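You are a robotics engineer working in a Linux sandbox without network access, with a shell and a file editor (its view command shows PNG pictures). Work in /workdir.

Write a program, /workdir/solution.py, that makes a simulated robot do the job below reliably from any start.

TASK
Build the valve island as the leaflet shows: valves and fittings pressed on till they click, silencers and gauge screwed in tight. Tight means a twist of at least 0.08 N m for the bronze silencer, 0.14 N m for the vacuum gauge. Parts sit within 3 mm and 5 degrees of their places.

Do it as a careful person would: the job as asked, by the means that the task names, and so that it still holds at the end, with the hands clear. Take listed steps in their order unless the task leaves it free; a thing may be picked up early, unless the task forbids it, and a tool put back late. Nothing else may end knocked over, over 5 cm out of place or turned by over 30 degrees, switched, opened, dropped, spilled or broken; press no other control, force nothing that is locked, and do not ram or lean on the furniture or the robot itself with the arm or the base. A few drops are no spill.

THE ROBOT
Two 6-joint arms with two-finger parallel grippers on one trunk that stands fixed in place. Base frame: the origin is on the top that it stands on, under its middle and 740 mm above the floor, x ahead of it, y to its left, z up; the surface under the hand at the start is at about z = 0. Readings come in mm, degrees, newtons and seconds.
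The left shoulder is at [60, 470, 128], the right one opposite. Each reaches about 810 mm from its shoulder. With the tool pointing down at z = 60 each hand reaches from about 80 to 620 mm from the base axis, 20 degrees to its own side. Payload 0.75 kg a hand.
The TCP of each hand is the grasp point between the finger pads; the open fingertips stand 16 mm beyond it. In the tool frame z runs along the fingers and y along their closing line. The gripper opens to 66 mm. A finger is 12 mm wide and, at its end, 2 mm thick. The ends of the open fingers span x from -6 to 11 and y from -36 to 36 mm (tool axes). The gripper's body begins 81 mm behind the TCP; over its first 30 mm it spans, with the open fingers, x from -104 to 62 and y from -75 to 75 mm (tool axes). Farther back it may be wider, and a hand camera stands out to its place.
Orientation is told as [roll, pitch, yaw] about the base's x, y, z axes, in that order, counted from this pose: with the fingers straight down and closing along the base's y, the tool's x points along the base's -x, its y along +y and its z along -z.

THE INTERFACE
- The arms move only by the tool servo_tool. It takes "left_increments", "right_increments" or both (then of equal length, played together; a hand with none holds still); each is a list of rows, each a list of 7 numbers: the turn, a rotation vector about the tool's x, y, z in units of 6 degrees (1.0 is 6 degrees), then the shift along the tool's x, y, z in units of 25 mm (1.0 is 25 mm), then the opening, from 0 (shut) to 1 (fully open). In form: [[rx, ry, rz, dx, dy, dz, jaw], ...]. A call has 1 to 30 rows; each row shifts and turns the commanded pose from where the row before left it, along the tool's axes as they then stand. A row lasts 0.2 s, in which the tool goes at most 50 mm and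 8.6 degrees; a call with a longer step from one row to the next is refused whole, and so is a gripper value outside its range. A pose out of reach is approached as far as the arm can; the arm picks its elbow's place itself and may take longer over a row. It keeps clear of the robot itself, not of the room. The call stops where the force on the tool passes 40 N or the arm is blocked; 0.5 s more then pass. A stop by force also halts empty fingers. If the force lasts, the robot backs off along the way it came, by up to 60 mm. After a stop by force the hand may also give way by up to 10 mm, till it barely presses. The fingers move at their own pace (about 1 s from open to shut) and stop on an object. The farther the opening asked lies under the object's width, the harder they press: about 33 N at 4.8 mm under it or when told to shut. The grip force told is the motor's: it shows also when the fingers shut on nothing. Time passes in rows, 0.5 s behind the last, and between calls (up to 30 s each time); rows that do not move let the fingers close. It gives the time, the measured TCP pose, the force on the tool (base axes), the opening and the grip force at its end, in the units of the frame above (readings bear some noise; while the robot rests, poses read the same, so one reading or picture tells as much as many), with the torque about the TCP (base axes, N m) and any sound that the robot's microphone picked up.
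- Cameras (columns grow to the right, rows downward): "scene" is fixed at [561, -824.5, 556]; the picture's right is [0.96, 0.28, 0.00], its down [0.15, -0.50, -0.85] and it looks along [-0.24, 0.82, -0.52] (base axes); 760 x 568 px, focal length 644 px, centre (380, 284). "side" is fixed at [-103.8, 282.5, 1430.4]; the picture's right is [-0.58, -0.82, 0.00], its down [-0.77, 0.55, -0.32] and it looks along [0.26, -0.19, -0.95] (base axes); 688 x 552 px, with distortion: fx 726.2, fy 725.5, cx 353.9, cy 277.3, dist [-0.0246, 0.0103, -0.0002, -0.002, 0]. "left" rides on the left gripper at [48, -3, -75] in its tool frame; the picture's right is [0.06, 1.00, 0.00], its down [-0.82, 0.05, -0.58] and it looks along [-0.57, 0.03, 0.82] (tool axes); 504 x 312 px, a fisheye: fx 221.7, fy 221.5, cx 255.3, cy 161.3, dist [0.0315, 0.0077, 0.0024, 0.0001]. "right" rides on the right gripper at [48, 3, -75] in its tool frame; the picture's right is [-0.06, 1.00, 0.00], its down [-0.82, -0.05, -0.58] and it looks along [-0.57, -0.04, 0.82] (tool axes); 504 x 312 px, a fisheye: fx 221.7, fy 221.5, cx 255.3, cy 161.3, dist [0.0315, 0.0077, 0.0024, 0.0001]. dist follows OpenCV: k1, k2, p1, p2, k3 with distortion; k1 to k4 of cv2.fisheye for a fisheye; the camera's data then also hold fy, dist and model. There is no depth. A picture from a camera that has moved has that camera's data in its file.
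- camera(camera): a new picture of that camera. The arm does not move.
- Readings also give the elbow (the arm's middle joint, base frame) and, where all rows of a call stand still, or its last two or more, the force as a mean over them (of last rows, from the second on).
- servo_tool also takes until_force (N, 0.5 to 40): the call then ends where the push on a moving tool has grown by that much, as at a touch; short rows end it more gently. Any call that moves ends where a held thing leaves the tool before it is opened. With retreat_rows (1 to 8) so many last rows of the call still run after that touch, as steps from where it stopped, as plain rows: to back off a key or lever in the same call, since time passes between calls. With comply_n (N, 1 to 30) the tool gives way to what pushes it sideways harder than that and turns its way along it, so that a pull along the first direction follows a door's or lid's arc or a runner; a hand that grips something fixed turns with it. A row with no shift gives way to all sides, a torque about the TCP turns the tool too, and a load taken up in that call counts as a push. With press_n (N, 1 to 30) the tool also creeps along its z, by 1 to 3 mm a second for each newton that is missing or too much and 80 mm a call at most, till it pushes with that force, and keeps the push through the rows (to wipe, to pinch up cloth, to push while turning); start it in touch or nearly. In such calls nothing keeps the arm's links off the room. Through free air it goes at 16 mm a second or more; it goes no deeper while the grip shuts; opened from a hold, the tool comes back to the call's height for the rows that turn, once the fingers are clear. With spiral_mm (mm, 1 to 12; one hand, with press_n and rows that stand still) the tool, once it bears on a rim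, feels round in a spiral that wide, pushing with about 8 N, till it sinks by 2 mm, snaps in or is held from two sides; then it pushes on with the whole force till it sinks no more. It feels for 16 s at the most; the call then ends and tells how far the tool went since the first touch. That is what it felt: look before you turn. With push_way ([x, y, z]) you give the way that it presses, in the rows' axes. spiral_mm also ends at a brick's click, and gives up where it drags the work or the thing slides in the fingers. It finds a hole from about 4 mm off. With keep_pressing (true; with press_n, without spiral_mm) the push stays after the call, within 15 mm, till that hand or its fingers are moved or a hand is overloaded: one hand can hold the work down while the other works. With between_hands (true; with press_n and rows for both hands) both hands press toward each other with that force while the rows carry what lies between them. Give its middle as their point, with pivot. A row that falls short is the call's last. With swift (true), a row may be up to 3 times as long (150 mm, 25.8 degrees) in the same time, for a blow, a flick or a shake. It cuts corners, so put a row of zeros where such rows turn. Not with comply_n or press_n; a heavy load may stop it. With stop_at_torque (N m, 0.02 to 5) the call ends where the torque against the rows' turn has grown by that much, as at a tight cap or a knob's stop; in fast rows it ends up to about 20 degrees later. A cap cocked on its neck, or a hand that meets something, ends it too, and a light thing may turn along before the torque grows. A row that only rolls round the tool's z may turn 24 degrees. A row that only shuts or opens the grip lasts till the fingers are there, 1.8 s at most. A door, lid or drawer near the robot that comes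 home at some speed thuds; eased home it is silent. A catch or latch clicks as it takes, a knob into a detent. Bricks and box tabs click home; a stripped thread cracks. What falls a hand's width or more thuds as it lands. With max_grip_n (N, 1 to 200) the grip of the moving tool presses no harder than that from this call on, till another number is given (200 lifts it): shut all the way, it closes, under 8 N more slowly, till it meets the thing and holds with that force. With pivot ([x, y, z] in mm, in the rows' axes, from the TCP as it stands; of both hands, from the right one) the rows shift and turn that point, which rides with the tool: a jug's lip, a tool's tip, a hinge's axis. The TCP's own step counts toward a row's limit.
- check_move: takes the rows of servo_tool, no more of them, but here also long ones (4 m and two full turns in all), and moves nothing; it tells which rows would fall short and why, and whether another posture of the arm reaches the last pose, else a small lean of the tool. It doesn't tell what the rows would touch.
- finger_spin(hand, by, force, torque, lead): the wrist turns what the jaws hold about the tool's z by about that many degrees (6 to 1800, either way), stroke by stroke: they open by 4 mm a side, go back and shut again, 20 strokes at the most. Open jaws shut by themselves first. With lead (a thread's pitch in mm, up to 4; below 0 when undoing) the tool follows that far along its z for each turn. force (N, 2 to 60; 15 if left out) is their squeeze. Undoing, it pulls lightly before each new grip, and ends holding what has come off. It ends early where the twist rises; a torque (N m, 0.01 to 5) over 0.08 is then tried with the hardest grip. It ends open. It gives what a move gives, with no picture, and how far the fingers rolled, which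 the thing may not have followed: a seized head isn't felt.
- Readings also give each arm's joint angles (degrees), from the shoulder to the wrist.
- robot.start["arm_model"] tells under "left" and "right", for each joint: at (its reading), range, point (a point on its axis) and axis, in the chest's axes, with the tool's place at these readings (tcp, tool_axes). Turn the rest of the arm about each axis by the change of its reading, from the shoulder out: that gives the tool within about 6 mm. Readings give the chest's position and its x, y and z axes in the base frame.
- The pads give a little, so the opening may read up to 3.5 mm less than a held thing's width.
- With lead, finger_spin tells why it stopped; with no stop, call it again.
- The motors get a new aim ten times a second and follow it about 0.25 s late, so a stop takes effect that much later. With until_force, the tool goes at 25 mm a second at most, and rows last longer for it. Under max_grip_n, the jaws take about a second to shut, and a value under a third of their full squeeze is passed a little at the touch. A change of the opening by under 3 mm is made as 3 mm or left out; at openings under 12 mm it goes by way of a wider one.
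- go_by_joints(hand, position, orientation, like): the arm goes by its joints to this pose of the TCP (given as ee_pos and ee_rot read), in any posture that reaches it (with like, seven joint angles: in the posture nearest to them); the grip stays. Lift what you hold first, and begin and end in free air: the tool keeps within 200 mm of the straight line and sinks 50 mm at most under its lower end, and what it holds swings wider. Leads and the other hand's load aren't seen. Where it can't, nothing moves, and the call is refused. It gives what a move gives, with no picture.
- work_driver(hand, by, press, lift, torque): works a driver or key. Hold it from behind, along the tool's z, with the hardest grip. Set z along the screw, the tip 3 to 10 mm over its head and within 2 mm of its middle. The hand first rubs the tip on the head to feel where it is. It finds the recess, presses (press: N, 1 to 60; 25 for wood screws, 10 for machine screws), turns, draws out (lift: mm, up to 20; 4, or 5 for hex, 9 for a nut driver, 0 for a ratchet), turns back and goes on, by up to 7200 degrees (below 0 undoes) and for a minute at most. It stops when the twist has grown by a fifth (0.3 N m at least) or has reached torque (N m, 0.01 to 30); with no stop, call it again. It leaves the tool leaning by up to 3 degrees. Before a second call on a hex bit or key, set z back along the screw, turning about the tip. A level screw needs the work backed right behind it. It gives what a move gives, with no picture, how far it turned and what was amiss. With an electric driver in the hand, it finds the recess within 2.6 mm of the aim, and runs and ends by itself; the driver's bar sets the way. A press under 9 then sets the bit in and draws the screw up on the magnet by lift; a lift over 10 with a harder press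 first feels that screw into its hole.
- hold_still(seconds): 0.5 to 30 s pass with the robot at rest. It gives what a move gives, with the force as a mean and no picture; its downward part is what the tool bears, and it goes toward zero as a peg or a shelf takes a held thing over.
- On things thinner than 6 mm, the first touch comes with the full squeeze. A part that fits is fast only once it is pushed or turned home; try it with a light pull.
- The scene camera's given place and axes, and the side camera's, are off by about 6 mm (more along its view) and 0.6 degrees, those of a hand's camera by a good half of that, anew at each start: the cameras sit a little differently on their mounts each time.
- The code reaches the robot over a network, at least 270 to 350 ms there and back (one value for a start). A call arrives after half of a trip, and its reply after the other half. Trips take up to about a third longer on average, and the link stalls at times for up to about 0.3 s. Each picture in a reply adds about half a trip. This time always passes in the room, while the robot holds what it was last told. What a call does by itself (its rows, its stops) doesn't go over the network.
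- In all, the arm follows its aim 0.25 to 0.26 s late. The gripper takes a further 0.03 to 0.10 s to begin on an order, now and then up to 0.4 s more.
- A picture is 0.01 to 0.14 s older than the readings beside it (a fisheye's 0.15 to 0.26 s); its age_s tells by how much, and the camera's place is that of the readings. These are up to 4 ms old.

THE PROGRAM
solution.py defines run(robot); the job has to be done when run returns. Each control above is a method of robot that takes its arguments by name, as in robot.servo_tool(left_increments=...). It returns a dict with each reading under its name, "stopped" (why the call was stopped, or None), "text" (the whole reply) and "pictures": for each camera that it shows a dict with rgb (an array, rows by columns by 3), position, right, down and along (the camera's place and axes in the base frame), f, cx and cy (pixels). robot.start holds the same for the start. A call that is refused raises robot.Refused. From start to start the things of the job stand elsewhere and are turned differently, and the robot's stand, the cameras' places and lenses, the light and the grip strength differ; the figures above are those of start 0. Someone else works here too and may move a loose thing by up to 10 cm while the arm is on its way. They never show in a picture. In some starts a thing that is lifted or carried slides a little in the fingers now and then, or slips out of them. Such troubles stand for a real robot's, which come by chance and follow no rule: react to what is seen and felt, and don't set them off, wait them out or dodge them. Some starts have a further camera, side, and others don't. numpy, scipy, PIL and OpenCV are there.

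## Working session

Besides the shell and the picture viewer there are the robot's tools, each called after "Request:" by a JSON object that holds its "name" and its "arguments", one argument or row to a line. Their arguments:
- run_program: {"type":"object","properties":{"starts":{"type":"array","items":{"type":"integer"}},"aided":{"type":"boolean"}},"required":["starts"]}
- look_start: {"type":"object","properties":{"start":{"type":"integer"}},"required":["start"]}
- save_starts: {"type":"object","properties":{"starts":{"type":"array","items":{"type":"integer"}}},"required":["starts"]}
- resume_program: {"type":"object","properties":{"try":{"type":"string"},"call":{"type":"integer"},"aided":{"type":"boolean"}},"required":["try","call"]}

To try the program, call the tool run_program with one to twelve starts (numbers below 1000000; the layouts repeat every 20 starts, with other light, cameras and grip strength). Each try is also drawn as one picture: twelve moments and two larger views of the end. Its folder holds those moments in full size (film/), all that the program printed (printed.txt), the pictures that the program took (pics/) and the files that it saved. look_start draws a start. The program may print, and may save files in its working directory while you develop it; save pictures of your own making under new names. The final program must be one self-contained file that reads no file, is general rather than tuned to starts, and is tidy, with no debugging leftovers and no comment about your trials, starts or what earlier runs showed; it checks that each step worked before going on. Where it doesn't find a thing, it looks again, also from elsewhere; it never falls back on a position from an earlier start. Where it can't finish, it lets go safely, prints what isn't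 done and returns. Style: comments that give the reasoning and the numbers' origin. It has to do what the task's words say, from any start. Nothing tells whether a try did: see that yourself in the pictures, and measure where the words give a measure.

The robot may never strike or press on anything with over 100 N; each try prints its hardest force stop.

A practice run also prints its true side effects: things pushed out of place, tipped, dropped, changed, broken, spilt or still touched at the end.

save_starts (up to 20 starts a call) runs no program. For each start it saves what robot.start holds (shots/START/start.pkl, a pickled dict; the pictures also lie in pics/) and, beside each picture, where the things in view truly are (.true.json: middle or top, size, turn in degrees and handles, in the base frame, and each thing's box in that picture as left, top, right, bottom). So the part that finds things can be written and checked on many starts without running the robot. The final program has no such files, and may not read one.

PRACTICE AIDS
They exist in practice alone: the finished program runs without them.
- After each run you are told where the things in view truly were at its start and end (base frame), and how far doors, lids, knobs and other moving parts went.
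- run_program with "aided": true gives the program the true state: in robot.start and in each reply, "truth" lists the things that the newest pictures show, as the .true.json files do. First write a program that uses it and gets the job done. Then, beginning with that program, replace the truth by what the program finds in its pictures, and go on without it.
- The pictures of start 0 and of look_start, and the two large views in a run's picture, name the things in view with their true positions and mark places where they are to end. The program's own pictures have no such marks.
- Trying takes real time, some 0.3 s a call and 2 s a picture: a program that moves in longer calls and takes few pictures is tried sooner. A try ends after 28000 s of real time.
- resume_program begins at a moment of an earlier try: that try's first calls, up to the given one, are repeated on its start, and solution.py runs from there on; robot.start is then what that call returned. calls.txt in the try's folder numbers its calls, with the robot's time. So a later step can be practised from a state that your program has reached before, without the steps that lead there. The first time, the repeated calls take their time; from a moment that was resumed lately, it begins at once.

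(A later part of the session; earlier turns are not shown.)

```bash
cd /workdir; cat src/e_room.py src/f_find.py src/g_kind.py
```

```text
# ---------------------------------------------------------------- keeping clear

def within_range(q):
    """Whether joint angles keep 4 degrees from the limits, and the arm off its stretched and its wrist's dead pose."""
    with np.errstate(invalid="ignore"):
        return (((q > JOINT_LOW + 4) & (q < JOINT_HIGH - 4)).all(-1) & (q[..., 2] > 27) & (q[..., 2] < 152) & (q[..., 4] > 12)
                & (np.abs(q[..., 3]) < 130))


def opening(width, grade):
    """How far to open for a part; the more room there is, the wider."""
    return min(FULL_GAP, width + 3 + 3 * grade)


class Room:
    """All that stands on the bench as a map of heights. What is clear at one height is then clear above it, too."""

    CELL, CORNER, CELLS = 2.0, np.array([-200.0, -1000.0]), (520, 1000)
    # Margins (mm): of the fingers sideways and downward, then of the rest of the hand.
    GRADES = ((2, 0.4, 4, 3), (4, 0.5, 6, 6), (6, 0.5, 10, 10))
    HOVER, UNDER_WAY = (10, 6, 10, 10), (14, 18, 20, 20)

    def __init__(self, ground, bodies):
        """ground is a height or a map of heights; bodies are the corners of convex things that stand on it."""
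        self.heights, self.grown = np.full(self.CELLS, ground, np.float32), {}
        for corners in bodies:
            cells = (corners[:, :2] - self.CORNER) / self.CELL
            first = np.clip(np.floor(cells.min(0)), 0, np.array(self.CELLS) - 1).astype(int)
            covered = np.zeros(np.clip(np.ceil(cells.max(0)) + 1, 1, self.CELLS).astype(int) - first, np.uint8)
            cv2.fillConvexPoly(covered, cv2.convexHull(np.int32((cells - first)[:, ::-1] * 8)), 1, shift=3)
            i, j = (np.argwhere(covered) + first).T
            roofs = ConvexHull(corners, qhull_options="QJ").equations
            roofs = np.unique(roofs[roofs[:, 2] > 0.3].round(4), axis=0)
            tops = -((np.c_[i, j] * self.CELL + self.CORNER) @ roofs[:, :2].T + roofs[:, 3]) / roofs[:, 2]
            self.heights[i, j] = np.maximum(self.heights[i, j], tops.min(1, initial=corners[:, 2].max()))

    @classmethod
    def places(cls, z=0.0):
        """The middles of all cells."""
        return np.dstack([np.indices(cls.CELLS).transpose(1, 2, 0) * cls.CELL + cls.CORNER, np.full(cls.CELLS, z)])

    def height(self, points, margin=0):
        """The greatest height within margin of each point."""
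        if margin not in self.grown:
            reach = np.arange(-int(margin / self.CELL), int(margin / self.CELL) + 1) * self.CELL
            self.grown[margin] = cv2.dilate(self.heights, np.uint8(np.hypot(reach, reach[:, None]) < margin + 0.9))
        i, j = (np.clip((points[..., k] - self.CORNER[k]) / self.CELL + 0.5, 0, self.CELLS[k] - 1).astype(int) for k in (0, 1))
        return self.grown[margin][i, j]

    def headroom(self, tools, points, margin):
        """For each pose, how far points that ride with it stay above all within margin of them."""
        found = []
        for part in np.array_split(np.float32(tools).reshape(-1, 4, 4), np.size(tools) // 4000 + 1):
            placed = np.float32(points) @ part[:, :3, :3].transpose(0, 2, 1) + part[:, None, :3, 3]
            found.append((placed[..., 2] - self.height(placed, margin)).min(1))
        return np.concatenate(found)

    def spare(self, tools, gap, margins, load=None):
        """For each tool pose, how far the hand (and the points of its load) could sink and still keep the margins."""
        fingers = np.vstack(both_fingers(FINGER_SKIN, gap) + ([] if load is None else [load]))
        return np.minimum(self.headroom(tools, HAND_SKIN, margins[2]) - margins[3],
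                          self.headroom(tools, fingers, margins[0]) - margins[1])

    def clear(self, tools, gap, margins, load=None):
        return self.spare(tools, gap, margins, load) > 0

    def grade(self, tools, width):
        """For each tool pose the best grade of clearance (0 for none) that it keeps while it closes on a width."""
        grades = np.where(self.clear(tools, width, self.GRADES[0]), 0, -1)
        for number, margins in enumerate(self.GRADES):
            left = np.flatnonzero(grades == number)
            grades[left] += self.clear(tools[left], opening(width, number + 1), margins)
        return grades.clip(0)

    def route(self, arm, goal, load=None):
        """Joint angles to pass on the way to goal. The shoulder lifts the hand as far as is needed, at either end."""
        def is_clear(start, end, margins):
            count = int(np.abs((end - start) * [1, 1, 1, 0.5, 0.5, 0.3]).max() / 1.5) + 2
            tools = np.array([forward(arm.side, q + arm.offset) for q in np.linspace(start, end, count)])
            return self.clear(tools, arm.gap, margins, load).all()

        lifts = (0, 4, 8, 13, 20, 30, 45)
        raised = [{lift: q - [0, lift, 0, 0, 0, 0] for lift in lifts} for q in (arm.q, goal)]
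        for first, last in sorted(((a, b) for a in lifts for b in lifts), key=lambda pair: sum(pair) + 0.1 * max(pair)):
            if is_clear(raised[0][first], raised[1][last], self.UNDER_WAY):
                return [raised[0][first]] * (first > 0) + [raised[1][last]] * (last > 0) + [goal]
        # Lifting is no help against a wall, so there the way leads round by some posture to the side.
        postures = (arm.q + goal) / 2 + np.random.default_rng(0).normal([0, -15, 0, 0, 0, 0], [20, 15, 20, 20, 15, 50], (300, 6))
        postures = postures[within_range(postures)]
        for posture in postures[np.argsort(np.abs(postures - arm.q).sum(1) + np.abs(postures - goal).sum(1))]:
            if is_clear(arm.q, posture, self.HOVER) and is_clear(posture, goal, self.HOVER):
                return [posture, goal]
        raise Trouble("no free way")

    def travel(self, arm, goal, load=None, rest=1):
        if not arm.swing(self.route(arm, goal, load), rest=rest):
            raise Trouble("the arm was stopped on its way")

    def viewpoints(self, arm, targets, count, distances, taken=()):
        """Joint angles from which the hand's camera sees each of the targets from count well spread sides.

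        Pictures already taken count too. A target shows best just above the fingertips, some 12 to 22 degrees over
        the picture's middle.
        """
        random, tries = np.random.default_rng(int(arm.reply["clock"])), 600 + 10 * len(targets)
        aims = targets[random.integers(len(targets), size=tries)]
        turns = (Rotation.from_euler("z", heading((aims - shoulder_of(arm.side)).T)[:, None], degrees=True)
                 * Rotation.from_rotvec(random.normal(0, [16, 22, 0], (tries, 3)), degrees=True)
                 * Rotation.from_euler("z", random.uniform(-130, 130, (tries, 1)), degrees=True))
        tools = np.tile(FINGERS_DOWN, (tries, 1, 1))
        tools[:, :3, :3] = turns.as_matrix() @ FINGERS_DOWN[:3, :3]
        cameras = tools @ arm.mount
        rays = unit(np.c_[random.uniform(-0.35, 0.35, tries), random.uniform(-0.4, -0.2, tries), np.ones(tries)])
        tools[:, :3, 3] = (aims - (cameras[:, :3, :3] @ rays[..., None])[..., 0] * random.uniform(*distances, (tries, 1))
                           - cameras[:, :3, 3])
        q = arm.joints_for(tools)
        good = within_range(q) & (np.abs(q[:, 3]) < 70)
        good[good] = self.clear(tools[good], FULL_GAP, self.UNDER_WAY)
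        q, cameras = q[good], np.array([view.camera for view in taken] + list(tools[good] @ arm.mount)).reshape(-1, 4, 4)

        sights = targets - cameras[:, None, :3, 3]
        local = unit(sights @ cameras[:, :3, :3])
        lines = targets[:, None] - sights[:, :, None] * np.linspace(0.2, 1, 12)[:, None]
        tops = self.height(lines, 4)
        shown = ((local[..., 1] < -0.08) & (local[..., 1] > -0.55) & (local[..., 2] > 0.68) & (unit(sights)[..., 2] < -0.6)
                 & (np.linalg.norm(sights, axis=2) < 1.3 * distances[1])
                 & ((lines[..., 2] > tops) | (tops <= self.height(targets, 4)[:, None] + 1)).all(2))
        sights, novelty, seen = unit(sights), np.full(shown.shape, 0.8), np.zeros(len(targets))
        chosen, at = [], arm.q
        for step in range(len(cameras) * bool(len(q))):
            best = step
            if step >= len(taken):
                gain = (novelty * shown * (seen < count))[len(taken):].sum(1)
                if gain.max() < 0.1 + 0.008 * len(targets):
                    break
                best = (gain / gain.max() - np.abs(q - at).max(1) / 320).argmax()
                at = q[best]
                chosen.append(at)
                best += len(taken)
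            seen += shown[best] * (novelty[best] > 0.1)
            novelty = np.where(shown[best], np.minimum(novelty, np.linalg.norm(sights - sights[best], axis=2)), novelty)
        return chosen


# ---------------------------------------------------------------- finding things by colour and outline

# Each material's mean and spread, measured against the trays' grey so that a camera's cast and gain drop out:
# warmth (blue to orange), tint (red to green), brightness (all as logarithms) and speckle.
COLOURS = {
    "tray": ((0.00, 0.00, 0.0, 0.09), (0.025, 0.015, 0.35, 0.06)),
    "wood": ((0.40, 0.00, 0.0, 0.10), (0.06, 0.02, 0.35, 0.06)),
    "white": ((0.11, -0.015, 0.2, 0.11), (0.04, 0.015, 0.5, 0.07)),
    "black": ((0.08, -0.015, -1.1, 0.14), (0.09, 0.04, 0.35, 0.08)),
    "bronze": ((0.32, -0.015, -0.3, 0.32), (0.08, 0.025, 0.4, 0.05)),
    "brass": ((0.71, 0.20, -0.5, 0.24), (0.15, 0.07, 0.45, 0.12)),
    "seal": ((0.95, -0.36, -0.45, 0.12), (0.15, 0.07, 0.3, 0.09)),
    "blue": ((-0.48, -0.12, -0.9, 0.23), (0.14, 0.06, 0.45, 0.09)),
    "tote": ((-0.13, 0.00, -0.9, 0.10), (0.06, 0.03, 0.45, 0.07)),
}
LAYERS = list(COLOURS) + ["metal", "hole"]


def tones(view):
    logs = np.log(view.image + 6)
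    grey = np.log(view.rgb.astype(np.float32).mean(2) + 6)
    speckle = cv2.medianBlur(np.abs(cv2.GaussianBlur(grey, (0, 0), 0.7) - cv2.GaussianBlur(grey, (0, 0), 2)), 5)
    mix = np.float32([[0.617, -0.787, 0], [0.170, 1.404, 1], [-0.787, -0.617, 0]])
    return np.dstack([logs @ mix, np.sqrt(speckle)])


def tray_grey(views):
    """The trays' tone in one camera. The bench's wood is the commonest warm tone, and the trays are 0.4 colder."""
    values = np.vstack([tones(view)[::3, ::3][view.free[::3, ::3] > 0] for view in views])
    mode = np.array([0.4, 0.0, 0.0])
    for widths in ((0.12, 0.08, 0.05, 0.04), (0.04, 0.03, 0.02, 0.02)):
        for width in widths:
            weight = np.exp(-0.5 * ((values[:, :2] - mode[:2]) ** 2).sum(1) / width ** 2)
            mode = weight @ values[:, :3] / (weight.sum() + 1e-9)
        found, mode = mode, mode - [0.4, 0, 0]
    return np.r_[found, 0]


def materials(view):
    """For each of LAYERS a picture of the evidence for it, from -1 to 1; it is 0 where nothing can be seen."""
    if view.layers is None:
        values = tones(view) - np.float32(view.arm.grey)
        odds = np.array([(1 + (((values - np.float32(mean)) / np.float32(spread)) ** 2).sum(2) / 8) ** -6 / np.prod(spread)
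                         for mean, spread in COLOURS.values()])
        chances = dict(zip(COLOURS, odds / (odds.sum(0) + 1)))
        # Bare metal mirrors what is round it, so its colour tells little; a hole's tells nothing.
        chances["metal"] = 0.5 + 0.3 * (chances["white"] + chances["bronze"]) - 0.2 * (chances["tray"] + chances["wood"])
        chances["hole"] = np.full_like(chances["metal"], 0.5)
        view.layers = np.array([(2 * cv2.GaussianBlur(chances[name], (0, 0), 0.8) - 1) * view.free for name in LAYERS],
                               np.float16)
    return view.layers


def colour_match(kind, poses, views):
    """For each pose, how well the pictures have the part's colours where it would show: from -1 to 1."""
    points, normals, layers, areas = kind.patches
    total = 0
    for view in views:
        local = np.float32(inverse(view.camera) @ poses)
        placed = points @ local[:, :3, :3].transpose(0, 2, 1) + local[:, None, :3, 3]
        shown = np.maximum(0, -(unit(placed) * (normals @ local[:, :3, :3].transpose(0, 2, 1))).sum(2)) * areas
        pixels = (view.pixels(placed) + 0.5).astype(int)
        evidence = materials(view)
        total += (shown * evidence[layers, pixels[..., 1].clip(0, evidence.shape[1] - 1),
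                                   pixels[..., 0].clip(0, evidence.shape[2] - 1)]).sum(1)
    return total / len(views) / (areas.sum() / 4)       # on average a body shows a quarter of its surface's area


def locate(kind, guess, views, spread, about):
    """A part's pose, with its share of edges and its colour match. spread and about tell how it may differ from guess.

    The best of many random poses climb to where the colours fit, and the edges decide among them.
    """
    random, back = np.random.default_rng(0), inverse(about)

    def jostle(poses, spread):
        steps = random.normal(0, spread, (len(poses), 6))
        moves = np.tile(np.eye(4), (len(poses), 1, 1))
        moves[:, :3, :3], moves[:, :3, 3] = Rotation.from_rotvec(steps[:, 3:], degrees=True).as_matrix(), steps[:, :3]
        return poses @ about @ moves @ back

    poses = jostle(np.tile(guess, (1500, 1, 1)), spread)
    poses = poses[np.argsort(-colour_match(kind, poses, views))[:12]]
    for stage in range(8):
        tried = jostle(np.repeat(poses, 24, 0), np.minimum(spread, [3.5] * 3 + [17] * 3) * 0.75 ** stage).reshape(-1, 24, 4, 4)
        tried[:, 0] = poses
        scores = colour_match(kind, tried.reshape(-1, 4, 4), views).reshape(-1, 24)
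        poses = tried[np.arange(len(poses)), scores.argmax(1)][np.argsort(-scores.max(1))[:12 - stage]]
    fits = []
    for pose in poses:
        if all(kind.apart(pose, other) > 3 for other, _ in fits):
            fits.append(max((fit_edges(views, kind.shape, pose @ rot_z(spin), np.minimum(spread, [3] * 3 + [9] * 3),
                                       (5, 4, 3, 2, 1.5), rot_z(-spin) @ about)[:2] for spin in kind.spins),
                            key=lambda fit: fit[1]))
    return max(((pose, share, colour_match(kind, pose[None], views)[0]) for pose, share in fits),
               key=lambda fit: fit[1] + 0.5 * fit[2])


def search(kind, near, views, spread=4.0):
    """As locate, for a part that may be turned any way and whose middle is near a point."""
    return locate(kind, shift(*near) @ shift(*-kind.middle), views, [spread] * 3 + [120] * 3, shift(*kind.middle))


def track(kind, guess, views, spread, about):
    """A part's pose and share of edges, if it is still within spread of guess; else a wider search is made."""
    pose, share, _ = fit_edges(views, kind.shape, guess, spread, about=about)
    if share < 0.6:
        other, other_share, _ = locate(kind, guess, views, 3 * np.array(spread), about)
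        print("      track wide", round(share, 2), round(other_share, 2), kind.apart(pose, other))  #DBG
        if other_share > share + 0.08:
            return other, other_share
    return pose, share


# ---------------------------------------------------------------- the kinds of parts

def grip(point, closing, lean, depth):
    """The tool's pose in a part's frame when the fingertips reach depth beyond a point.

    The fingers close at closing degrees from the part's y and lean from its z by lean degrees, about their closing line.
    """
    return shift(*point) @ rot_z(closing) @ rot_y(lean) @ FINGERS_DOWN @ shift(*-FINGERTIP) @ shift(z=depth)


class Kind:
    """What is known of a kind of part.

    holds are rows of: point, closing, width, leans and depths (see grip). seats are its places on the block, and
    travel is how far the pegs or the port guide it there. rests are the poses in which it lies or stands on the bench.
    """

    def __init__(self, name, shape, holds, seats, travel, rests, is_round=False, twins=(np.eye(4),), spins=(0,)):
        self.name, self.shape, self.travel, self.rests, self.is_round = name, shape, travel, rests, is_round
        self.seats = [shift(*seat) for seat in seats]
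        self.twins, self.spins = np.array(twins), spins       # turns that leave it as it was; those that a hexagon needs
        self.corners = np.vstack([solid.corners for solid in shape.solids])
        self.middle = (self.corners.min(0) + self.corners.max(0)) / 2
        self.skin = np.vstack([skin(solid.corners, 4) for solid in shape.solids if not solid.flat])
        points, normals, colours, areas = shape.patches(100)
        self.patches = np.float32(points), np.float32(normals), np.array([LAYERS.index(c) for c in colours]), np.float32(areas)
        rows = [(grip(point, closing + half_turn, lean, depth), width, depth - point[2] * (not depth))
                for point, closing, width, leans, depths in holds for half_turn in ((0,) if is_round else (0, 180))
                for lean in leans for depth in depths]
        self.grips, self.widths, self.depths = (np.array(column) for column in zip(*rows))

    def tidy(self, pose):
        """The same placing of the part, told so that a seal's z points up and a round part's y lies level."""
        if self.is_round:
            return pose @ rot_z(np.degrees(np.arctan2(pose[2, 1], pose[2, 0])))
        return max((pose @ twin for twin in self.twins), key=lambda twin: round(twin[2, 2], 3))

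    def apart(self, pose, other):
        """How far (mm) the part's ends lie apart in two poses."""
        ends = self.corners * [0, 0, 1] if self.is_round else self.corners
        return min(np.linalg.norm(apply(pose @ twin, ends) - apply(other, ends), axis=1).max() for twin in self.twins)


LEANS = np.arange(-140, 141, 10)
SEAL_MIDDLE = shift(z=1.85)
# A seal is so thin that its grips count from the lower corner of the 10.3 mm wide fingertips.
SEALS = Kind("valve seal", SEAL,
             [((0, 0, low + 5.15 * abs(np.sin(np.radians(lean)))), closing, width, [lean], [0]) for low in (0.9, -1.5)
              for closing, width in ((90, 24), (0, 56)) for lean in range(-50, 51, 10)],
             [(x, 18, BLOCK_TOP) for x in STATIONS], 15, [np.eye(4)],
             twins=[SEAL_MIDDLE @ rot_z(a) @ rot_y(b) @ inverse(SEAL_MIDDLE) for a in (0, 180) for b in (0, 180)])
VALVES = Kind("solenoid valve", VALVE,
              [((0, 0, 20), 0, 56, LEANS, (3, 7)), ((0, 6, 22), 90, 22, LEANS, (3, 7))],
              [(x, 18, BLOCK_TOP + 4) for x in STATIONS], 11,
              [np.eye(4), shift(z=11) @ rot_y(90), shift(z=11) @ rot_y(-90)])
FITTINGS = Kind("push-in fitting", FITTING, [((0, 0, 10), 0, 16, LEANS, (2, 4))],
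                [(x, FITTING_ROW, BLOCK_TOP) for x in STATIONS], 10, [shift(z=8) @ rot_y(90)], True)
SILENCERS = Kind("bronze silencer", SILENCER, [((0, 0, 24), 0, 19, LEANS, (3, 5))],
                 [(x, y, BLOCK_TOP) for x, y in SILENCER_PORTS], 8, [shift(z=10) @ rot_y(90)], True, spins=(0, 20, 40))
GAUGES = Kind("vacuum gauge", GAUGE, [((0, 0, 24), 0, 42, LEANS, (3, 6))],
              [(*GAUGE_PORT, BLOCK_TOP)], 8, [shift(z=21) @ rot_y(90)], True, spins=(0, 30))
KINDS = (SEALS, VALVES, FITTINGS, SILENCERS, GAUGES)        # in the leaflet's order
```

```bash
cd /workdir; cat src/h_plan.py src/i_look.py src/j_job.py
```

```text
# ---------------------------------------------------------------- choosing grips

UP = np.array([0.0, 0.0, 1.0])
AZIMUTHS = np.array([rot_z(angle) for angle in range(0, 360, 15)])


def raised(poses, heights, way=UP):
    poses = np.array(poses)
    poses[..., :3, 3] += np.asarray(heights, float)[..., None] * way
    return poses


def way_out(tools):
    """The steepest way up on which the open fingers slide past what lies between them."""
    closing = tools[..., :3, 1]
    return unit(UP - closing * closing[..., 2:])


def hover_height(room, tools, gap, load=None, least=25):
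    """How far above each pose the hand is free to swing."""
    return np.maximum(least, -room.spare(tools, gap, Room.HOVER, load))


def rate_grips(arm, kind, pose, room, least=25):
    """What each of a kind's grips costs with the part at pose (inf where it can't be had), its tool pose and grade.

    A round part can be gripped from any side, and the best side is taken.
    """
    tools = pose @ (AZIMUTHS if kind.is_round else AZIMUTHS[:1])[:, None] @ kind.grips
    lean = np.degrees(np.arccos(np.clip(-tools[..., 2, 2], -1, 1)))
    tilt = np.degrees(np.arcsin(np.clip(np.abs(tools[..., 2, 1]), 0, 1)))       # of the closing line
    q = arm.joints_for(tools)
    usable = (lean < 62) & (tilt < 40) & within_range(q)
    grades = np.zeros(usable.shape, int)
    for width in set(kind.widths):
        these = usable & (kind.widths == width)
        grades[these] = room.grade(tools[these], width)
        these &= grades > 0
        hover = raised(tools[these], hover_height(room, tools[these], opening(width, 3), least=least) + 5)
        grades[these] *= within_range(arm.joints_for(hover))
    # Beside tight room, what costs is a tool that leans far, a stretched or folded arm, and joints near their limits.
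    cost = (np.array([np.inf, 6, 2, 0])[grades] + (lean / 45) ** 4 + (lean / 45) ** 2 + (tilt / 12) ** 2
            + np.maximum(50 - q[..., 2], 0) / 8 + np.maximum(q[..., 2] - 135, 0) / 6 + np.maximum(q[..., 4] - 112, 0) / 8
            + np.maximum(30 - q[..., 4], 0) / 8 + (q[..., 3] / 80) ** 2 + (q[..., 5] / 160) ** 4
            + 0.15 * (kind.depths.max() - kind.depths))
    cost[grades == 0] = np.inf
    side, index = cost.argmin(0), np.arange(len(kind.grips))
    return cost[side, index], tools[side, index], grades[side, index]


class Move:
    """One pick and place. grip is the tool's pose in the part's frame; goal is the part's pose at the end."""

    def __init__(self, arm, width, grip, pick_grade, goal, put_grade):
        self.arm, self.width, self.grip, self.goal = arm, width, grip, goal
        self.pick_gap, self.put_gap = opening(width, pick_grade), opening(width, put_grade)


def plan_moves(arms, kind, pose, seat, room, spots):
    """The cheapest chain of moves from pose to seat, by way of rests on the bench's free spots.

    Returns its cost, its first move and whether that one ends on the seat.
    """
    def node(pose, lift=0.0, least=25):
        rated = [rate_grips(arm, kind, raised(pose, lift), room, least) for arm in arms]
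        return pose, lift, *(np.concatenate(column) for column in zip(*rated))

    # A seal is let go just above its place, since the fingertips reach below it.
    lift = 3.0 * (kind is SEALS)
    twins = [twin for twin in kind.twins if twin[2, 2] > 0]
    nodes = [node(kind.tidy(pose))] + [node(seat @ twin, lift, kind.travel + 18) for twin in twins]
    ends = 1 + np.arange(len(twins))
    regrip = 5.0        # what a further move costs
    if min((nodes[0][2] + nodes[end][2]).min() for end in ends) > regrip + 2:
        nodes += [node(kind.tidy(shift(*spot) @ rot_z(yaw) @ rest), lift / 2) for spot in spots for rest in kind.rests
                  for yaw in range(0, 360, 30)]
    costs = np.array([entry[2] for entry in nodes])
    hops = np.array([(cost + costs).min(1) for cost in costs]) + regrip
    np.fill_diagonal(hops, np.inf)
    hops[:, 0] = np.inf
    to_go = np.where(np.isin(np.arange(len(nodes)), ends), 0, np.inf)
    for _ in range(3):
        to_go = np.minimum(to_go, (hops + to_go).min(1))
    following = (hops[0] + to_go).argmin()
    if not np.isfinite(to_go[0]):
        return np.inf, None, False
    index = (costs[0] + costs[following]).argmin()
    (_, _, _, picks, pick_grades), (_, lift, _, puts, put_grades) = nodes[0], nodes[following]
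    grip = inverse(pose) @ picks[index]
    move = Move(arms[index // len(kind.grips)], kind.widths[index % len(kind.grips)], grip, pick_grades[index],
                raised(puts[index], -lift) @ inverse(grip), put_grades[index])
    return to_go[0], move, following in ends


# ---------------------------------------------------------------- looking round

class Part:
    def __init__(self, kind, pose):
        self.kind, self.pose = kind, pose
        self.views = []         # close pictures of it as it lies now
        self.seat = None        # the number of the seat that it is on

    @property
    def middle(self):
        return apply(self.pose, self.kind.middle)


def bodies_of(shape, pose):
    return [apply(pose, solid.corners) for solid in shape.solids if not solid.flat]


def grid(xs, ys, step, z=0.0):
    return np.stack(np.meshgrid(np.arange(xs[0], xs[1] + 1, step), np.arange(ys[0], ys[1] + 1, step), z, indexing="ij"),
                    -1).reshape(-1, 3)


# The arms' feet and the post between them.
ROBOT = [slabs((0, -200, 100, -70, 70), (900, -200, 100, -70, 70))] + [
    slabs((0, -200, ahead, y - half, y + half), (top, -200, ahead, y - half, y + half))
    for y in (-470, 470) for ahead, half, top in ((170, 110, 25), (140, 80, 170))]


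def walls(ahead, left):
    """The bench stands in a corner. Till they are seen, the walls are taken to be 50 mm nearer than they should be."""
    return [slabs((0, ahead, 840, -1000, 1000), (900, ahead, 840, -1000, 1000)),
            slabs((0, -200, 840, left, 1000), (900, -200, 840, left, 1000))]


class Lookout:
    """Keeps track of what stands where, and takes the cameras round to find out."""

    def __init__(self, robot):
        self.robot = robot
        self.arms = [Arm(robot, "left"), Arm(robot, "right")]
        self.parts, self.block, self.sightings = [], None, {}
        self.ground = Room(130, ROBOT).heights       # till the bench has been seen, all of it counts as crowded

    def room(self, without=None):
        return Room(self.ground, ([] if self.block is None else bodies_of(BLOCK, self.block))
                    + [body for part in self.parts if part is not without for body in bodies_of(part.kind.shape, part.pose)])

    def take_turn(self, arm, room):
        """Parks the other arm ahead of its own shoulder, where it is out of this one's way."""
        for other in self.arms:
            park = other.joints_for(shift(260, -SIGN[other.side] * 460, 230) @ FINGERS_DOWN)
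            if other is not arm and np.abs(other.q - park).max() > 10:
                room.travel(other, park)

    def look_at(self, targets, count, distances=(105, 140), arm=None, taken=(), jaws=(1.0,)):
        """New pictures, so that with those taken each of the targets is seen from count sides."""
        room, targets = self.room(), np.reshape(targets, (-1, 3))
        for arm in [arm] if arm else sorted(self.arms, key=lambda a: np.linalg.norm(targets.mean(0) - shoulder_of(a.side))):
            views = []
            for number, q in enumerate(room.viewpoints(arm, targets, count, distances, taken)):
                self.take_turn(arm, room)
                arm.jaw = jaws[number % len(jaws)]
                room.travel(arm, q)
                views.append(arm.look())
            if views:
                break
        return views

    def sight_block(self, views, spans):
        """Looks for the block in each picture that has not shown it yet, and calibrates the arms on all sightings."""
        guess = shift(390, 0) @ rot_z(-90) if self.block is None else self.block
        for view in views:
            view.update()
            # A camera that is not calibrated yet sees the bench as sloping, by up to 6 degrees.
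            for slope in () if view in self.sightings else (np.eye(4), rot_x(4), rot_x(-4), rot_y(4), rot_y(-4)):
                pose, share, covariance = sweep([view], BLOCK, guess @ slope, spans, (15, 15, 15, 6, 6, 6))
                print("  sight", view.arm.side, round(share, 2), to_vector(inverse(guess) @ pose))  #DBG
                if share > 0.64:
                    self.sightings[view] = inverse(view.camera) @ pose, covariance
                    self.block = pose if self.block is None else self.block
                    break
        while self.sightings:
            self.block, misses = calibrate(self.arms, self.sightings, self.block)
            print("  calibrated", to_vector(self.block), misses)  #DBG
            if misses.max() < 3:
                break
            del self.sightings[list(self.sightings)[misses.argmax()]]

    def find_block(self):
        """Finds the block and calibrates both arms on it, first from far and then from near. Returns the pictures."""
        anywhere = (150, 250, 30)
        self.sight_block([View(self.robot.start["pictures"][arm.side], arm) for arm in self.arms], anywhere)
        for arm in self.arms:
            arm.resync()
        for arm in self.arms:
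            if self.block is None:
                self.sight_block(self.look_at(grid((330, 430), (-150, 150), 100), 2, (300, 350), arm), anywhere)
        if self.block is None:
            raise Trouble("the manifold block is not to be seen")
        # Beside the block lie only parts, 62 mm high at the most.
        near = (np.abs(Room.places() - self.block[:3, 3])[..., :2] < [150, 330]).all(-1)
        self.ground = Room(np.where(near, 65, self.ground), [self.behind_block(), *walls(690, self.block[1, 3] + 610)]).heights
        ends = apply(self.block, [[-130, 0, BLOCK_TOP], [0, 0, BLOCK_TOP], [130, 0, BLOCK_TOP]])
        for arm in self.arms:
            views = []
            for targets, count, distances in ((ends, 2, (240, 300)), (ends[1], 9, (140, 220)), (ends, 8, (160, 260))):
                if sum(view.arm is arm for view in self.sightings) < 9:
                    # Where the fingers show at two openings tells where the camera sits.
                    views += self.look_at(targets, count, distances, arm, jaws=(1.0, 0.6))
                    arm.finger_mount = find_mount(views)
                    self.sight_block(views, (40, 40, 8) if count == 2 else (20, 20, 4))
            if sum(view.arm is arm for view in self.sightings) < 6:
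                raise Trouble("the %s arm can't be calibrated" % arm.side)
        return list(self.sightings)

    def behind_block(self):
        """A body that takes in all places where the leaflet may lean, behind the block."""
        x, y = self.block[:2, 3]
        return slabs((0, x + 85, 840, y - 260, y + 260), (270, x + 240, 840, y - 260, y + 260))

    def find_leaflet(self, views):
        """The leaflet and its stand as one body. If it is not made out, the body takes in all where it may be."""
        x, y = self.block[:2, 3]
        guess = shift(x + 150, y) @ LEAFLET_LEAN
        for attempt in range(2):
            for view in views:
                view.update()
            best = sorted(views, key=lambda view: -len(view.outline(LEAFLET, guess)[0]))[:8]
            pose, share, _ = sweep(best, LEAFLET, guess, (70, 80, 12), (8, 8, 8, 2, 2, 4))
            print("  leaflet", round(share, 2), pose[:3, 3], heading(pose[:3, 0]), np.degrees(np.arcsin(pose[2, 1])))  #DBG
            if share > 0.65:
                board = apply(pose, slabs((2, -214, 214, -4, 305)))
                return np.vstack([board, board * [1, 1, 0], board[board[:, 2] > 100] * [1, 1, 0] + [60, 0, 0]])
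            views = views + self.look_at(apply(guess, [[-200, 30, 30], [200, 30, 30]]), 2, (250, 330))
        return self.behind_block()


# ---------------------------------------------------------------- the job

def aligned(kind, tool, held, goal):
    """The tool pose nearest to tool that brings a part, held at this pose in the tool's frame, to goal."""
    if kind.is_round:
        pose = tool @ held
        turn = Rotation.align_vectors([goal[:3, 2]], [pose[:3, 2]])[0].as_matrix()
        goal = make_pose(turn @ pose[:3, :3], goal[:3, 3])
    return goal @ inverse(held)


class Job(Lookout):
    def in_hand(self, arm, part, held, view):
        """The part's pose in the tool's frame. Between the fingers it can slide and swivel, but hardly move across."""
        about = inverse(held) @ shift(*FINGERTIP)
        pose, share = track(part.kind, view.tool @ held, [view], (1.5, 0.4, 1.5, 1.5, 5, 1.5), about)
        print("    in hand", round(share, 2), to_vector(inverse(view.tool @ held @ about) @ pose @ about), arm.gap)  #DBG
        if share < 0.35:
            raise Trouble("the %s is not seen in the hand" % part.kind.name)
        return inverse(view.tool) @ pose

    def pick(self, part, move):
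        """Takes a part up, and returns its pose in the tool's frame."""
        arm, kind, room = move.arm, part.kind, self.room()
        tool = part.pose @ move.grip
        way, height = way_out(tool), hover_height(room, tool, move.pick_gap)[0]
        self.take_turn(arm, room)
        arm.jaw = move.pick_gap / FULL_GAP
        room.travel(arm, arm.joints_for(raised(tool, height + 5, way)))
        view = arm.look()
        _, share, _ = fit_edges([view], kind.shape, part.pose, (1, 1, 1, 2, 2, 2), (4, 3, 2, 1.5), shift(*kind.middle))
        if share < 0.35:
            raise Trouble("a %s has been moved" % kind.name)
        before = part.pose  #DBG
        part.pose = fit_edges(part.views + [view], kind.shape, part.pose, (1, 1, 1, 2, 2, 2), (3, 2), shift(*kind.middle))[0]
        print("    hover", round(share, 2), to_vector(inverse(before) @ part.pose))  #DBG
        tool = part.pose @ move.grip
        entry = max(4, -room.spare(tool, move.pick_gap, (6, 1, 6, 3))[0])
        arm.funnel(raised(tool, entry, way), -way)
        arm.nudge(apply(tool, FINGERTIP) - apply(arm.tool, FINGERTIP) + 0.5 * way)
        print("    down", apply(arm.tool, FINGERTIP) - apply(tool, FINGERTIP), apply(arm.tool, FINGERTIP), arm.force)  #DBG
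        arm.set_gap(0, rows=3, max_grip_n=12 if kind is SEALS else 200)
        print("    shut", arm.gap, arm.reply[arm.side + "_grip_force"], apply(arm.tool, FINGERTIP) - apply(tool, FINGERTIP))  #DBG
        held, part.views = inverse(move.grip), []
        rest = self.room(without=part)
        arm.glide(raised(tool, hover_height(rest, tool, move.width, apply(held, kind.skin))[0], way), rest=1)
        return self.in_hand(arm, part, held, arm.look())

    def carry(self, part, move, held, least):
        """Carries a held part to hover over its goal. Returns the tool's pose at the goal and the height over it."""
        arm, room, load = move.arm, self.room(without=part), apply(held, part.kind.skin)
        tool = aligned(part.kind, move.goal @ move.grip, held, move.goal)
        height = hover_height(room, tool, move.width, load, least)[0]
        room.travel(arm, arm.joints_for(raised(tool, height)), load)
        return tool, height

    def let_go(self, part, move, held):
        arm = move.arm
        part.pose = arm.tool @ held
        arm.set_gap(move.put_gap, rows=2)
        tool = arm.tool
        arm.glide(raised(tool, hover_height(self.room(), tool, move.put_gap)[0], way_out(tool)), rest=1)

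    def set_down(self, part, move, held):
        """Lays a held part on the bench."""
        arm = move.arm
        tool, height = self.carry(part, move, held, 15)
        held = self.in_hand(arm, part, held, arm.look())
        tool = aligned(part.kind, tool, held, move.goal)
        tool = raised(tool, -apply(tool @ held, part.kind.corners)[:, 2].min())
        arm.glide(raised(tool, 6))
        arm.nudge(raised(tool, -1)[:3, 3] - arm.tool[:3, 3], rest=1)
        print("    set", apply(arm.tool @ held, part.kind.corners)[:, 2].min(), arm.force)  #DBG
        self.let_go(part, move, held)

    def insert(self, part, move, held):
        """Leads a held part onto its pegs or into its port. Returns its pose in the hand and the height it stops at."""
        arm, kind = move.arm, part.kind
        tool, height = self.carry(part, move, held, kind.travel + 18)
        entry = kind.travel + 1.5
        lead = held[:3, 3] - held[:3, 2] * (kind.travel if kind.is_round else 0)       # the part's end that goes first
        view = arm.look()
        held = self.in_hand(arm, part, held, view)
        about = inverse(self.block) @ move.goal
        block, share, _ = fit_edges([view], BLOCK, self.block, (0.7, 0.7, 0.3, 0.15, 0.15, 0.15), (4, 3, 2, 1.5), about,
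                                    [(kind.shape, view.tool @ held)]
                                    + [(other.kind.shape, other.pose) for other in self.parts if other.seat is not None])
        print("    block", round(share, 2), to_vector(inverse(move.goal) @ block @ about))  #DBG
        goal = block @ about
        tool = aligned(kind, tool, held, goal)
        arm.funnel(raised(tool, entry), -UP, lead)
        for height in (kind.travel - 4, 3.0, 0.0)[:2 if kind is SEALS else 3]:
            arm.nudge(-UP * (entry - height))
            entry = height
            print("    insert", height, apply(inverse(goal), (arm.tool @ held)[:3, 3]), arm.force, arm.reply[arm.side + "_torque"]); say(arm.reply)  #DBG
        return held, goal
```

```bash
cd /workdir; cat dev/dbg.py dev/off.py dev/e5.py dev/e7.py dev/e8.py dev/common.py; grep -n "def examine" -A22 runs/010_start0/solution.py
```

```text
# ---- development only
import pickle, time
np.set_printoptions(suppress=True, linewidth=170, precision=2)
LOG = []
def note(kind, **k): LOG.append(dict(kind=kind, **k))
def save():
    pickle.dump(LOG, open('log.pkl', 'wb'))
_look = Arm.look
def look(self, tag=''):
    o = self.robot.camera(camera=self.side); pic = o['pictures'][self.side]
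    self.truth = o.get('truth')
    note('cam', h=self.side, pic={k: v for k, v in pic.items() if k != 'rgb'}, q=self.q.copy(), gap=self.gap, offset=self.offset.copy(), mount=self.mount.copy(), told=self.told_mount, truth=o.get('truth'), tag=tag, clock=self.reply['clock'],
         other={a.side: (a.q.copy(), a.offset.copy(), a.gap) for a in ARMS})
    return View(pic, self)
Arm.look = look
ARMS = []
def truth_of(things, name): return [t for t in things if t['name'] == name]
def aided_block(robot):
    m = truth_of(robot.start['truth'], 'manifold block')[0]
    return shift(*m['centre'][:2]) @ rot_z(m['yaw'])
_call = Arm.call
def call(self, control, **arguments):
    r = _call(self, control, **arguments)
    note('call', h=self.side, control=control, args=arguments, reply={k: v for k, v in r.items() if k != 'pictures'}, command=self.command.copy(), q=self.q.copy(), offset=self.offset.copy())
    return r
Arm.call = call
def say(r):
    t = [l for l in r['text'].split('\n') if not l.startswith(('left_', 'right_', 'chest', 'clock', 'left joints', 'right joints'))]
    if t or r['stopped']: print('      reply', r['stopped'], t)
_init = Lookout.__init__
def init(self, robot):
    pics = robot.start.setdefault('pictures', {})
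    for h in ('left', 'right'):
        if h not in pics: pics[h] = robot.camera(camera=h)['pictures'][h]; note('skip')
    _init(self, robot); ARMS[:] = self.arms
    note('start', start={k: v for k, v in robot.start.items() if k != 'pictures'}, pics={h: {k: v for k, v in p.items() if k != 'rgb'} for h, p in pics.items()})
Lookout.__init__ = init
def run(robot):
    try: run2(robot)
    except Exception:
        import traceback; print(traceback.format_exc())
    finally: save(); print('cpu', time.process_time()); print(' ' * 3000)
# offline helpers: rebuild Views from logs
import sys; sys.path.insert(0,'/workdir/dev')
import pickle, numpy as np, cv2, time, glob, json
from lib import *
from mont import mont
np.set_printoptions(suppress=True, linewidth=170, precision=2)
class FakeArm:
    def __init__(s, side, told, offset=None, mount=None):
        s.side, s.told_mount = side, told
        s.offset = np.zeros(6) if offset is None else offset
        s.mount = s.finger_mount = told if mount is None else mount
    @property
    def tool(s): return forward(s.side, s.q + s.offset)
def folder(run): return (glob.glob(f'/workdir/runs/{run}') + glob.glob(f'/workdir/runs/{run}*'))[0]
def load(run):
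    d = folder(run); L = pickle.load(open(d + '/log.pkl', 'rb'))
    files = sorted((f for f in glob.glob(d + '/pics/*.png') if not f.split('/')[-1].startswith('000_')), key=lambda f: int(f.split('/')[-1].split('_')[0]))
    cams = [e for e in L if e['kind'] in ('cam', 'skip')]
    for e, f in zip(cams, files[len(files) - len(cams):]): e['file'] = f
    return L
def view_of(e, arm=None):
    a = arm or FakeArm(e['h'], e['told'], e['offset'], e['mount'])
    a.q, a.gap = e['q'], e['gap']
    pic = e['pic'] if 'rgb' in e['pic'] else dict(e['pic'], rgb=cv2.imread(e['file'])[:, :, ::-1].copy())
    v = View(pic, a); v.entry = e
    return v
def bright(rgb, gamma=0.7):
    return (np.clip(rgb[:, :, ::-1] / 255.0 * 1.1, 0, 1) ** gamma * 255).astype(np.uint8)
def draw(v, items, scale=3, box=None, gamma=0.7, dots=True):
    im = cv2.resize(bright(v.rgb, gamma), None, fx=scale, fy=scale, interpolation=cv2.INTER_CUBIC)
    allp = []
    for k, (shape, pose) in enumerate(items):
        _, px, _, _ = v.outline(shape, pose)
        allp.append(px)
        if dots:
            for p in px: cv2.circle(im, tuple(np.int32(((p + 0.5) * scale - 0.5) * 16)), 12, [(0, 255, 0), (0, 0, 255), (255, 0, 255)][k % 3], -1, cv2.LINE_AA, 4)
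    if box:
        c = v.project(items[0][1][:3, 3]) if not len(allp[0]) else (allp[0].min(0) + allp[0].max(0)) / 2
        im = cv2.getRectSubPix(im, (int(box * scale),) * 2, tuple(float(round(x)) for x in c * scale))
    return im
def session(run):
    """Views of a start-up run with the final calibration."""
    L = load(run); cal = [e for e in L if e['kind'] == 'cal'][0]; arms = {}; V = []
    n = L.index(cal)
    for i, e in enumerate(L):
        if e['kind'] == 'cam':
            h = e['h']
            if h not in arms: arms[h] = FakeArm(h, e['told'], *cal['arms'][h][:2])
            v = view_of(e, arms[h]); v.stage = 'cal' if i < n else 'survey'; V.append(v)
    for h, a in arms.items(): a.grey = tray_grey([v for v in V if v.arm is a])
    truth = {}
    for v in V:
        for t in v.entry['truth'] or []:
            if not any(t['name'] == n and np.linalg.norm(np.subtract(t['centre'], c)) < 12 for n, c in truth): truth[t['name'], tuple(t['centre'])] = t
    return V, cal['block'], arms, list(truth.values())
def bring(job, part, n):
    kind = part.kind
    for hop in range(3):
        job.examine(part)
        cost, move, last = plan_moves(job.arms, kind, part.pose, job.block @ kind.seats[n], job.room(without=part), [(220, 0)])
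        a, b = part.pose @ move.grip, move.goal @ move.grip
        print('  plan', kind.name, round(cost, 1), last, move.arm.side, move.width, move.pick_gap, move.put_gap, np.degrees(np.arccos(np.clip([-a[2, 2], -b[2, 2]], -1, 1))), move.arm.joints_for(a), move.arm.joints_for(b), move.arm.reply['clock'])
        held = job.pick(part, move)
        if last:
            part.seat = None; held, goal = job.insert(part, move, held); return move, held, goal
        job.set_down(part, move, held)
def pressing(job, part, move, held, goal):
    arm = move.arm; c0 = arm.command.copy(); ok = True
    for k in range(10):
        if 'snap' in arm.reply['text']: break
        ok = arm.nudge(0 * UP, 3, rest=1); print('   press', 3 * k + 3, ok, apply(inverse(goal), (arm.tool @ held)[:3, 3]), arm.force, arm.reply[arm.side + '_torque']); say(arm.reply)
        if not ok: break
    if ok: arm.play([arm.q - arm.trail(arm.q, 0 * arm.q)], 1); arm.way *= 0
    else: arm.resync()
    held = job.in_hand(arm, part, held, arm.look())
    job.let_go(part, move, held)
def check(job, part, n):
    part.seat = n; part.pose = job.block @ part.kind.seats[n]
    try: job.examine(part)
    except Trouble as e: print(e)
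    print('  RESULT', part.kind.name, to_vector(inverse(job.block @ part.kind.seats[n]) @ part.pose), len([e for e in LOG]))
def run2(robot):
    job = dev_job(robot, 0)
    p = nearest(job, FITTINGS, (258, 304)); move, held, goal = bring(job, p, 0); pressing(job, p, move, held, goal); check(job, p, 0)
    p = nearest(job, FITTINGS, (483, 252)); move, held, goal = bring(job, p, 2); pressing(job, p, move, held, goal); check(job, p, 2)
    p = nearest(job, SILENCERS, (304, -169)); move, held, goal = bring(job, p, 1); job.let_go(p, move, held); check(job, p, 1)
    p = nearest(job, GAUGES, (304, -169)); move, held, goal = bring(job, p, 0); job.let_go(p, move, held); check(job, p, 0)
def tr(arm, name):
    v = arm.look(); return [(t.get('centre'), {k: t[k] for k in t if k not in ('centre', 'name', 'box', 'size')}) for t in (arm.truth or []) if t['name'] == name]
def roll(arm, degrees, rate=24, rest=0, **options):
    n = int(np.ceil(abs(degrees) / rate))
    r = arm.call('servo_tool', **{arm.side + '_increments': [[0, 0, degrees / n / 6, 0, 0, 0, arm.jaw]] * n + [[0, 0, 0, 0, 0, 0, arm.jaw]] * rest}, **options)
    arm.command = arm.command + [0, 0, 0, 0, 0, degrees * SIGN[arm.side]]
    return r
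def run2(robot):
    job = dev_job(robot, 0)
    g = nearest(job, GAUGES, (0, 0)); g.pose = job.block @ GAUGES.seats[0] @ shift(z=3.3); g.seat = 0
    arm = job.arms[1]; room = job.room(); job.take_turn(arm, room)
    top = apply(g.pose, [0, 0, 34.0])
    out = heading(top - shoulder_of('right'))
    tool = shift(*top) @ rot_z(out) @ FINGERS_DOWN @ shift(z=12 - 15.3) @ rot_z(-150)
    arm.jaw = 50 / 66
    room.travel(arm, arm.joints_for(raised(tool, 35)))
    print(tr(arm, 'vacuum gauge'))
    arm.funnel(raised(tool, 14), -UP, np.zeros(3))
    arm.nudge(tool[:3, 3] - arm.tool[:3, 3]); print('at', arm.tool[:3, 3] - tool[:3, 3], arm.q, arm.force)
    done = False
    for k in range(7):
        arm.set_gap(0, rows=2, max_grip_n=200)
        print('shut', arm.gap, arm.reply['right_grip_force'], arm.reply['clock'])
        for j in range(15):
            r = roll(arm, 20, 10, 2); say(r)
            print('  roll', k, j, r['clock'], arm.tool[:3, 3] - tool[:3, 3], round(arm.q[5], 1), round(arm.q[5] - arm.command[5], 2), arm.force, arm.gap, r['right_torque'])
            if abs(r['right_torque'][2]) > 0.25: done = True; break
        print(tr(arm, 'vacuum gauge'))
        if done: break
        arm.set_gap(50, rows=1); roll(arm, -300); print('back', arm.tool[:3, 3] - tool[:3, 3], arm.q - arm.command, tr(arm, 'vacuum gauge'))
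    arm.set_gap(50, rows=1); arm.glide(raised(arm.tool, 40))
    print(tr(arm, 'vacuum gauge'))
def run2(robot):
    job = Job(robot); views = job.find_block(); y = job.block[1, 3]
    leaflet = job.find_leaflet(views)
    note('cal', block=job.block, arms={a.side: (a.offset, a.mount, a.finger_mount) for a in job.arms}, leaflet=leaflet)
    print('clock', job.arms[1].reply['clock'], time.process_time())
    job.ground = Room(130, ROBOT + [leaflet, *walls(690, y + 610)]).heights
    for arm in job.arms[::-1]:
        s = -SIGN[arm.side]
        t = grid((150, 670), sorted((y + s * 20, y + s * 540)), 40, 15.0)
        t = t[(job.room().height(t) < 131) & (Room(0, ROBOT + [leaflet] + bodies_of(BLOCK, job.block)).height(t) < 1)]
        t0 = time.process_time(); v = job.look_at(t, 3, (190, 250), arm, views); views += v
        print(arm.side, len(t), len(v), arm.reply['clock'], time.process_time() - t0)
CAL = {}
FIX = {0: dict(trays=((377.8, 348.2, -90.16), (375.3, -275.1, -90)), leaf=(540, -165, 265), tote=-432)}
def dev_fixed(f):
    x, y0, y1 = f['leaf']
    b = [slabs((0, x - 5, 760, y0 - 5, y1 + 5), (300, x + 180, 760, y0 - 5, y1 + 5)), slabs((0, 720, 800, -990, 990), (900, 720, 800, -990, 990)),
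         slabs((0, -100, 90, -60, 60), (900, -100, 90, -60, 60)), slabs((0, 215, 520, -990, f['tote']), (110, 215, 520, -990, f['tote']))]
    for s in (-470, 470): b += [slabs((0, -50, 170, s - 110, s + 110), (25, -50, 170, s - 110, s + 110)), slabs((0, -20, 140, s - 80, s + 80), (170, -20, 140, s - 80, s + 80))]
    for side, t in zip(('left', 'right'), f['trays']): b += bodies_of(TRAYS[side], shift(*t[:2]) @ rot_z(t[2]))
    return b
K = {k.name: k for k in KINDS}
def dev_job(robot, start, state=None):
    pics = robot.start.setdefault('pictures', {})
    for h in ('left', 'right'):
        if h not in pics: pics[h] = robot.camera(camera=h)['pictures'][h]
    job = Job(robot); ARMS[:] = job.arms
    c = CAL[start]; job.block = from_vector(np.array(c['block'])); job.fixed = dev_fixed(FIX[start])
    for a in job.arms:
        a.offset, a.mount = np.array(c[a.side][0]), from_vector(np.array(c[a.side][1])); a.resync()
        a.grey = np.array({'left': [-0.04, 0.02, 4.69, 0], 'right': [-0.11, 0.05, 4.72, 0]}[a.side])
    for t in THINGS:
        k = K[t[0]]; job.parts.append(Part(k, shift(*np.add(t[1], [5.7, -1, 0.5])) @ rot_z(t[2]) @ rot_y(t[3]) @ shift(*-k.middle)))
    return job
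def nearest(job, kind, xy): return min((p for p in job.parts if p.kind is kind), key=lambda p: np.linalg.norm(p.middle[:2] - xy))
def run(robot):
    try: run2(robot)
    except Exception:
        import traceback; print(traceback.format_exc())
    finally: save(); print(' ' * 3000)
THINGS = [('valve seal', [430.0, 433.0, 18.0], -90.0, 0), ('valve seal', [430.0, 377.0, 18.0], -90.0, 0), ('valve seal', [430.0, 321.0, 18.0], -90.0, 0), ('valve seal', [430.0, 265.0, 18.0], -90.0, 0), ('solenoid valve', [386.0, -184.0, 19.0], 108.0, 90), ('push-in fitting', [524.0, 449.0, 8.0], -91.0, 90), ('solenoid valve', [509.0, -233.0, 18.0], 0.0, 85), ('push-in fitting', [483.0, 252.0, 16.0], 174.0, 90), ('solenoid valve', [255.0, -334.0, 19.0], 99.0, 90), ('push-in fitting', [486.0, 345.0, 16.0], -112.0, 90), ('solenoid valve', [216.0, -250.0, 15.0], 180.0, 99), ('push-in fitting', [258.0, 304.0, 16.0], -142.0, 90), ('bronze silencer', [240.0, -172.0, 18.0], 76.0, 91), ('bronze silencer', [304.0, -169.0, 18.0], 170.0, 91), ('vacuum gauge', [532.0, -374.0, 21.0], 90.0, 90)]
1178:    def examine(self, part):
1179-        """Measures a part's pose in close pictures."""
1180-        kind, about = part.kind, shift(*part.kind.middle)
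1181-        views = self.look_at(part.middle, 3)
1182-        pose, share, _ = fit_edges(views, kind.shape, part.pose, (3, 3, 3, 6, 6, 12), about=about)
1183-        if share < 0.6:
1184-            pose, share = max((pose, share), search(kind, part.middle, views, 6)[:2], key=lambda fit: fit[1])
1185-        print("    examine", kind.name, round(share, 2), apply(pose, kind.middle), pose[2, :3])  #DBG
1186-        if share < 0.5:
1187-            raise Trouble("a %s is not where it was" % kind.name)
1188-        part.pose, part.views = pose, views
1189-
1190-    def in_hand(self, arm, part, held, view):
1191-        """The part's pose in the tool's frame. Between the fingers it can slide and swivel, but hardly move across."""
1192-        about = inverse(held) @ shift(*FINGERTIP)
1193-        pose, share = track(part.kind, view.tool @ held, [view], (1.5, 0.4, 1.5, 1.5, 5, 1.5), about)
1194-        print("    in hand", round(share, 2), to_vector(inverse(view.tool @ held @ about) @ pose @ about), arm.gap)  #DBG
1195-        if share < 0.35:
1196-            raise Trouble("the %s is not seen in the hand" % part.kind.name)
1197-        return inverse(view.tool) @ pose
1198-
1199-    def pick(self, part, move):
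1200-        """Takes a part up, and returns its pose in the tool's frame."""
```

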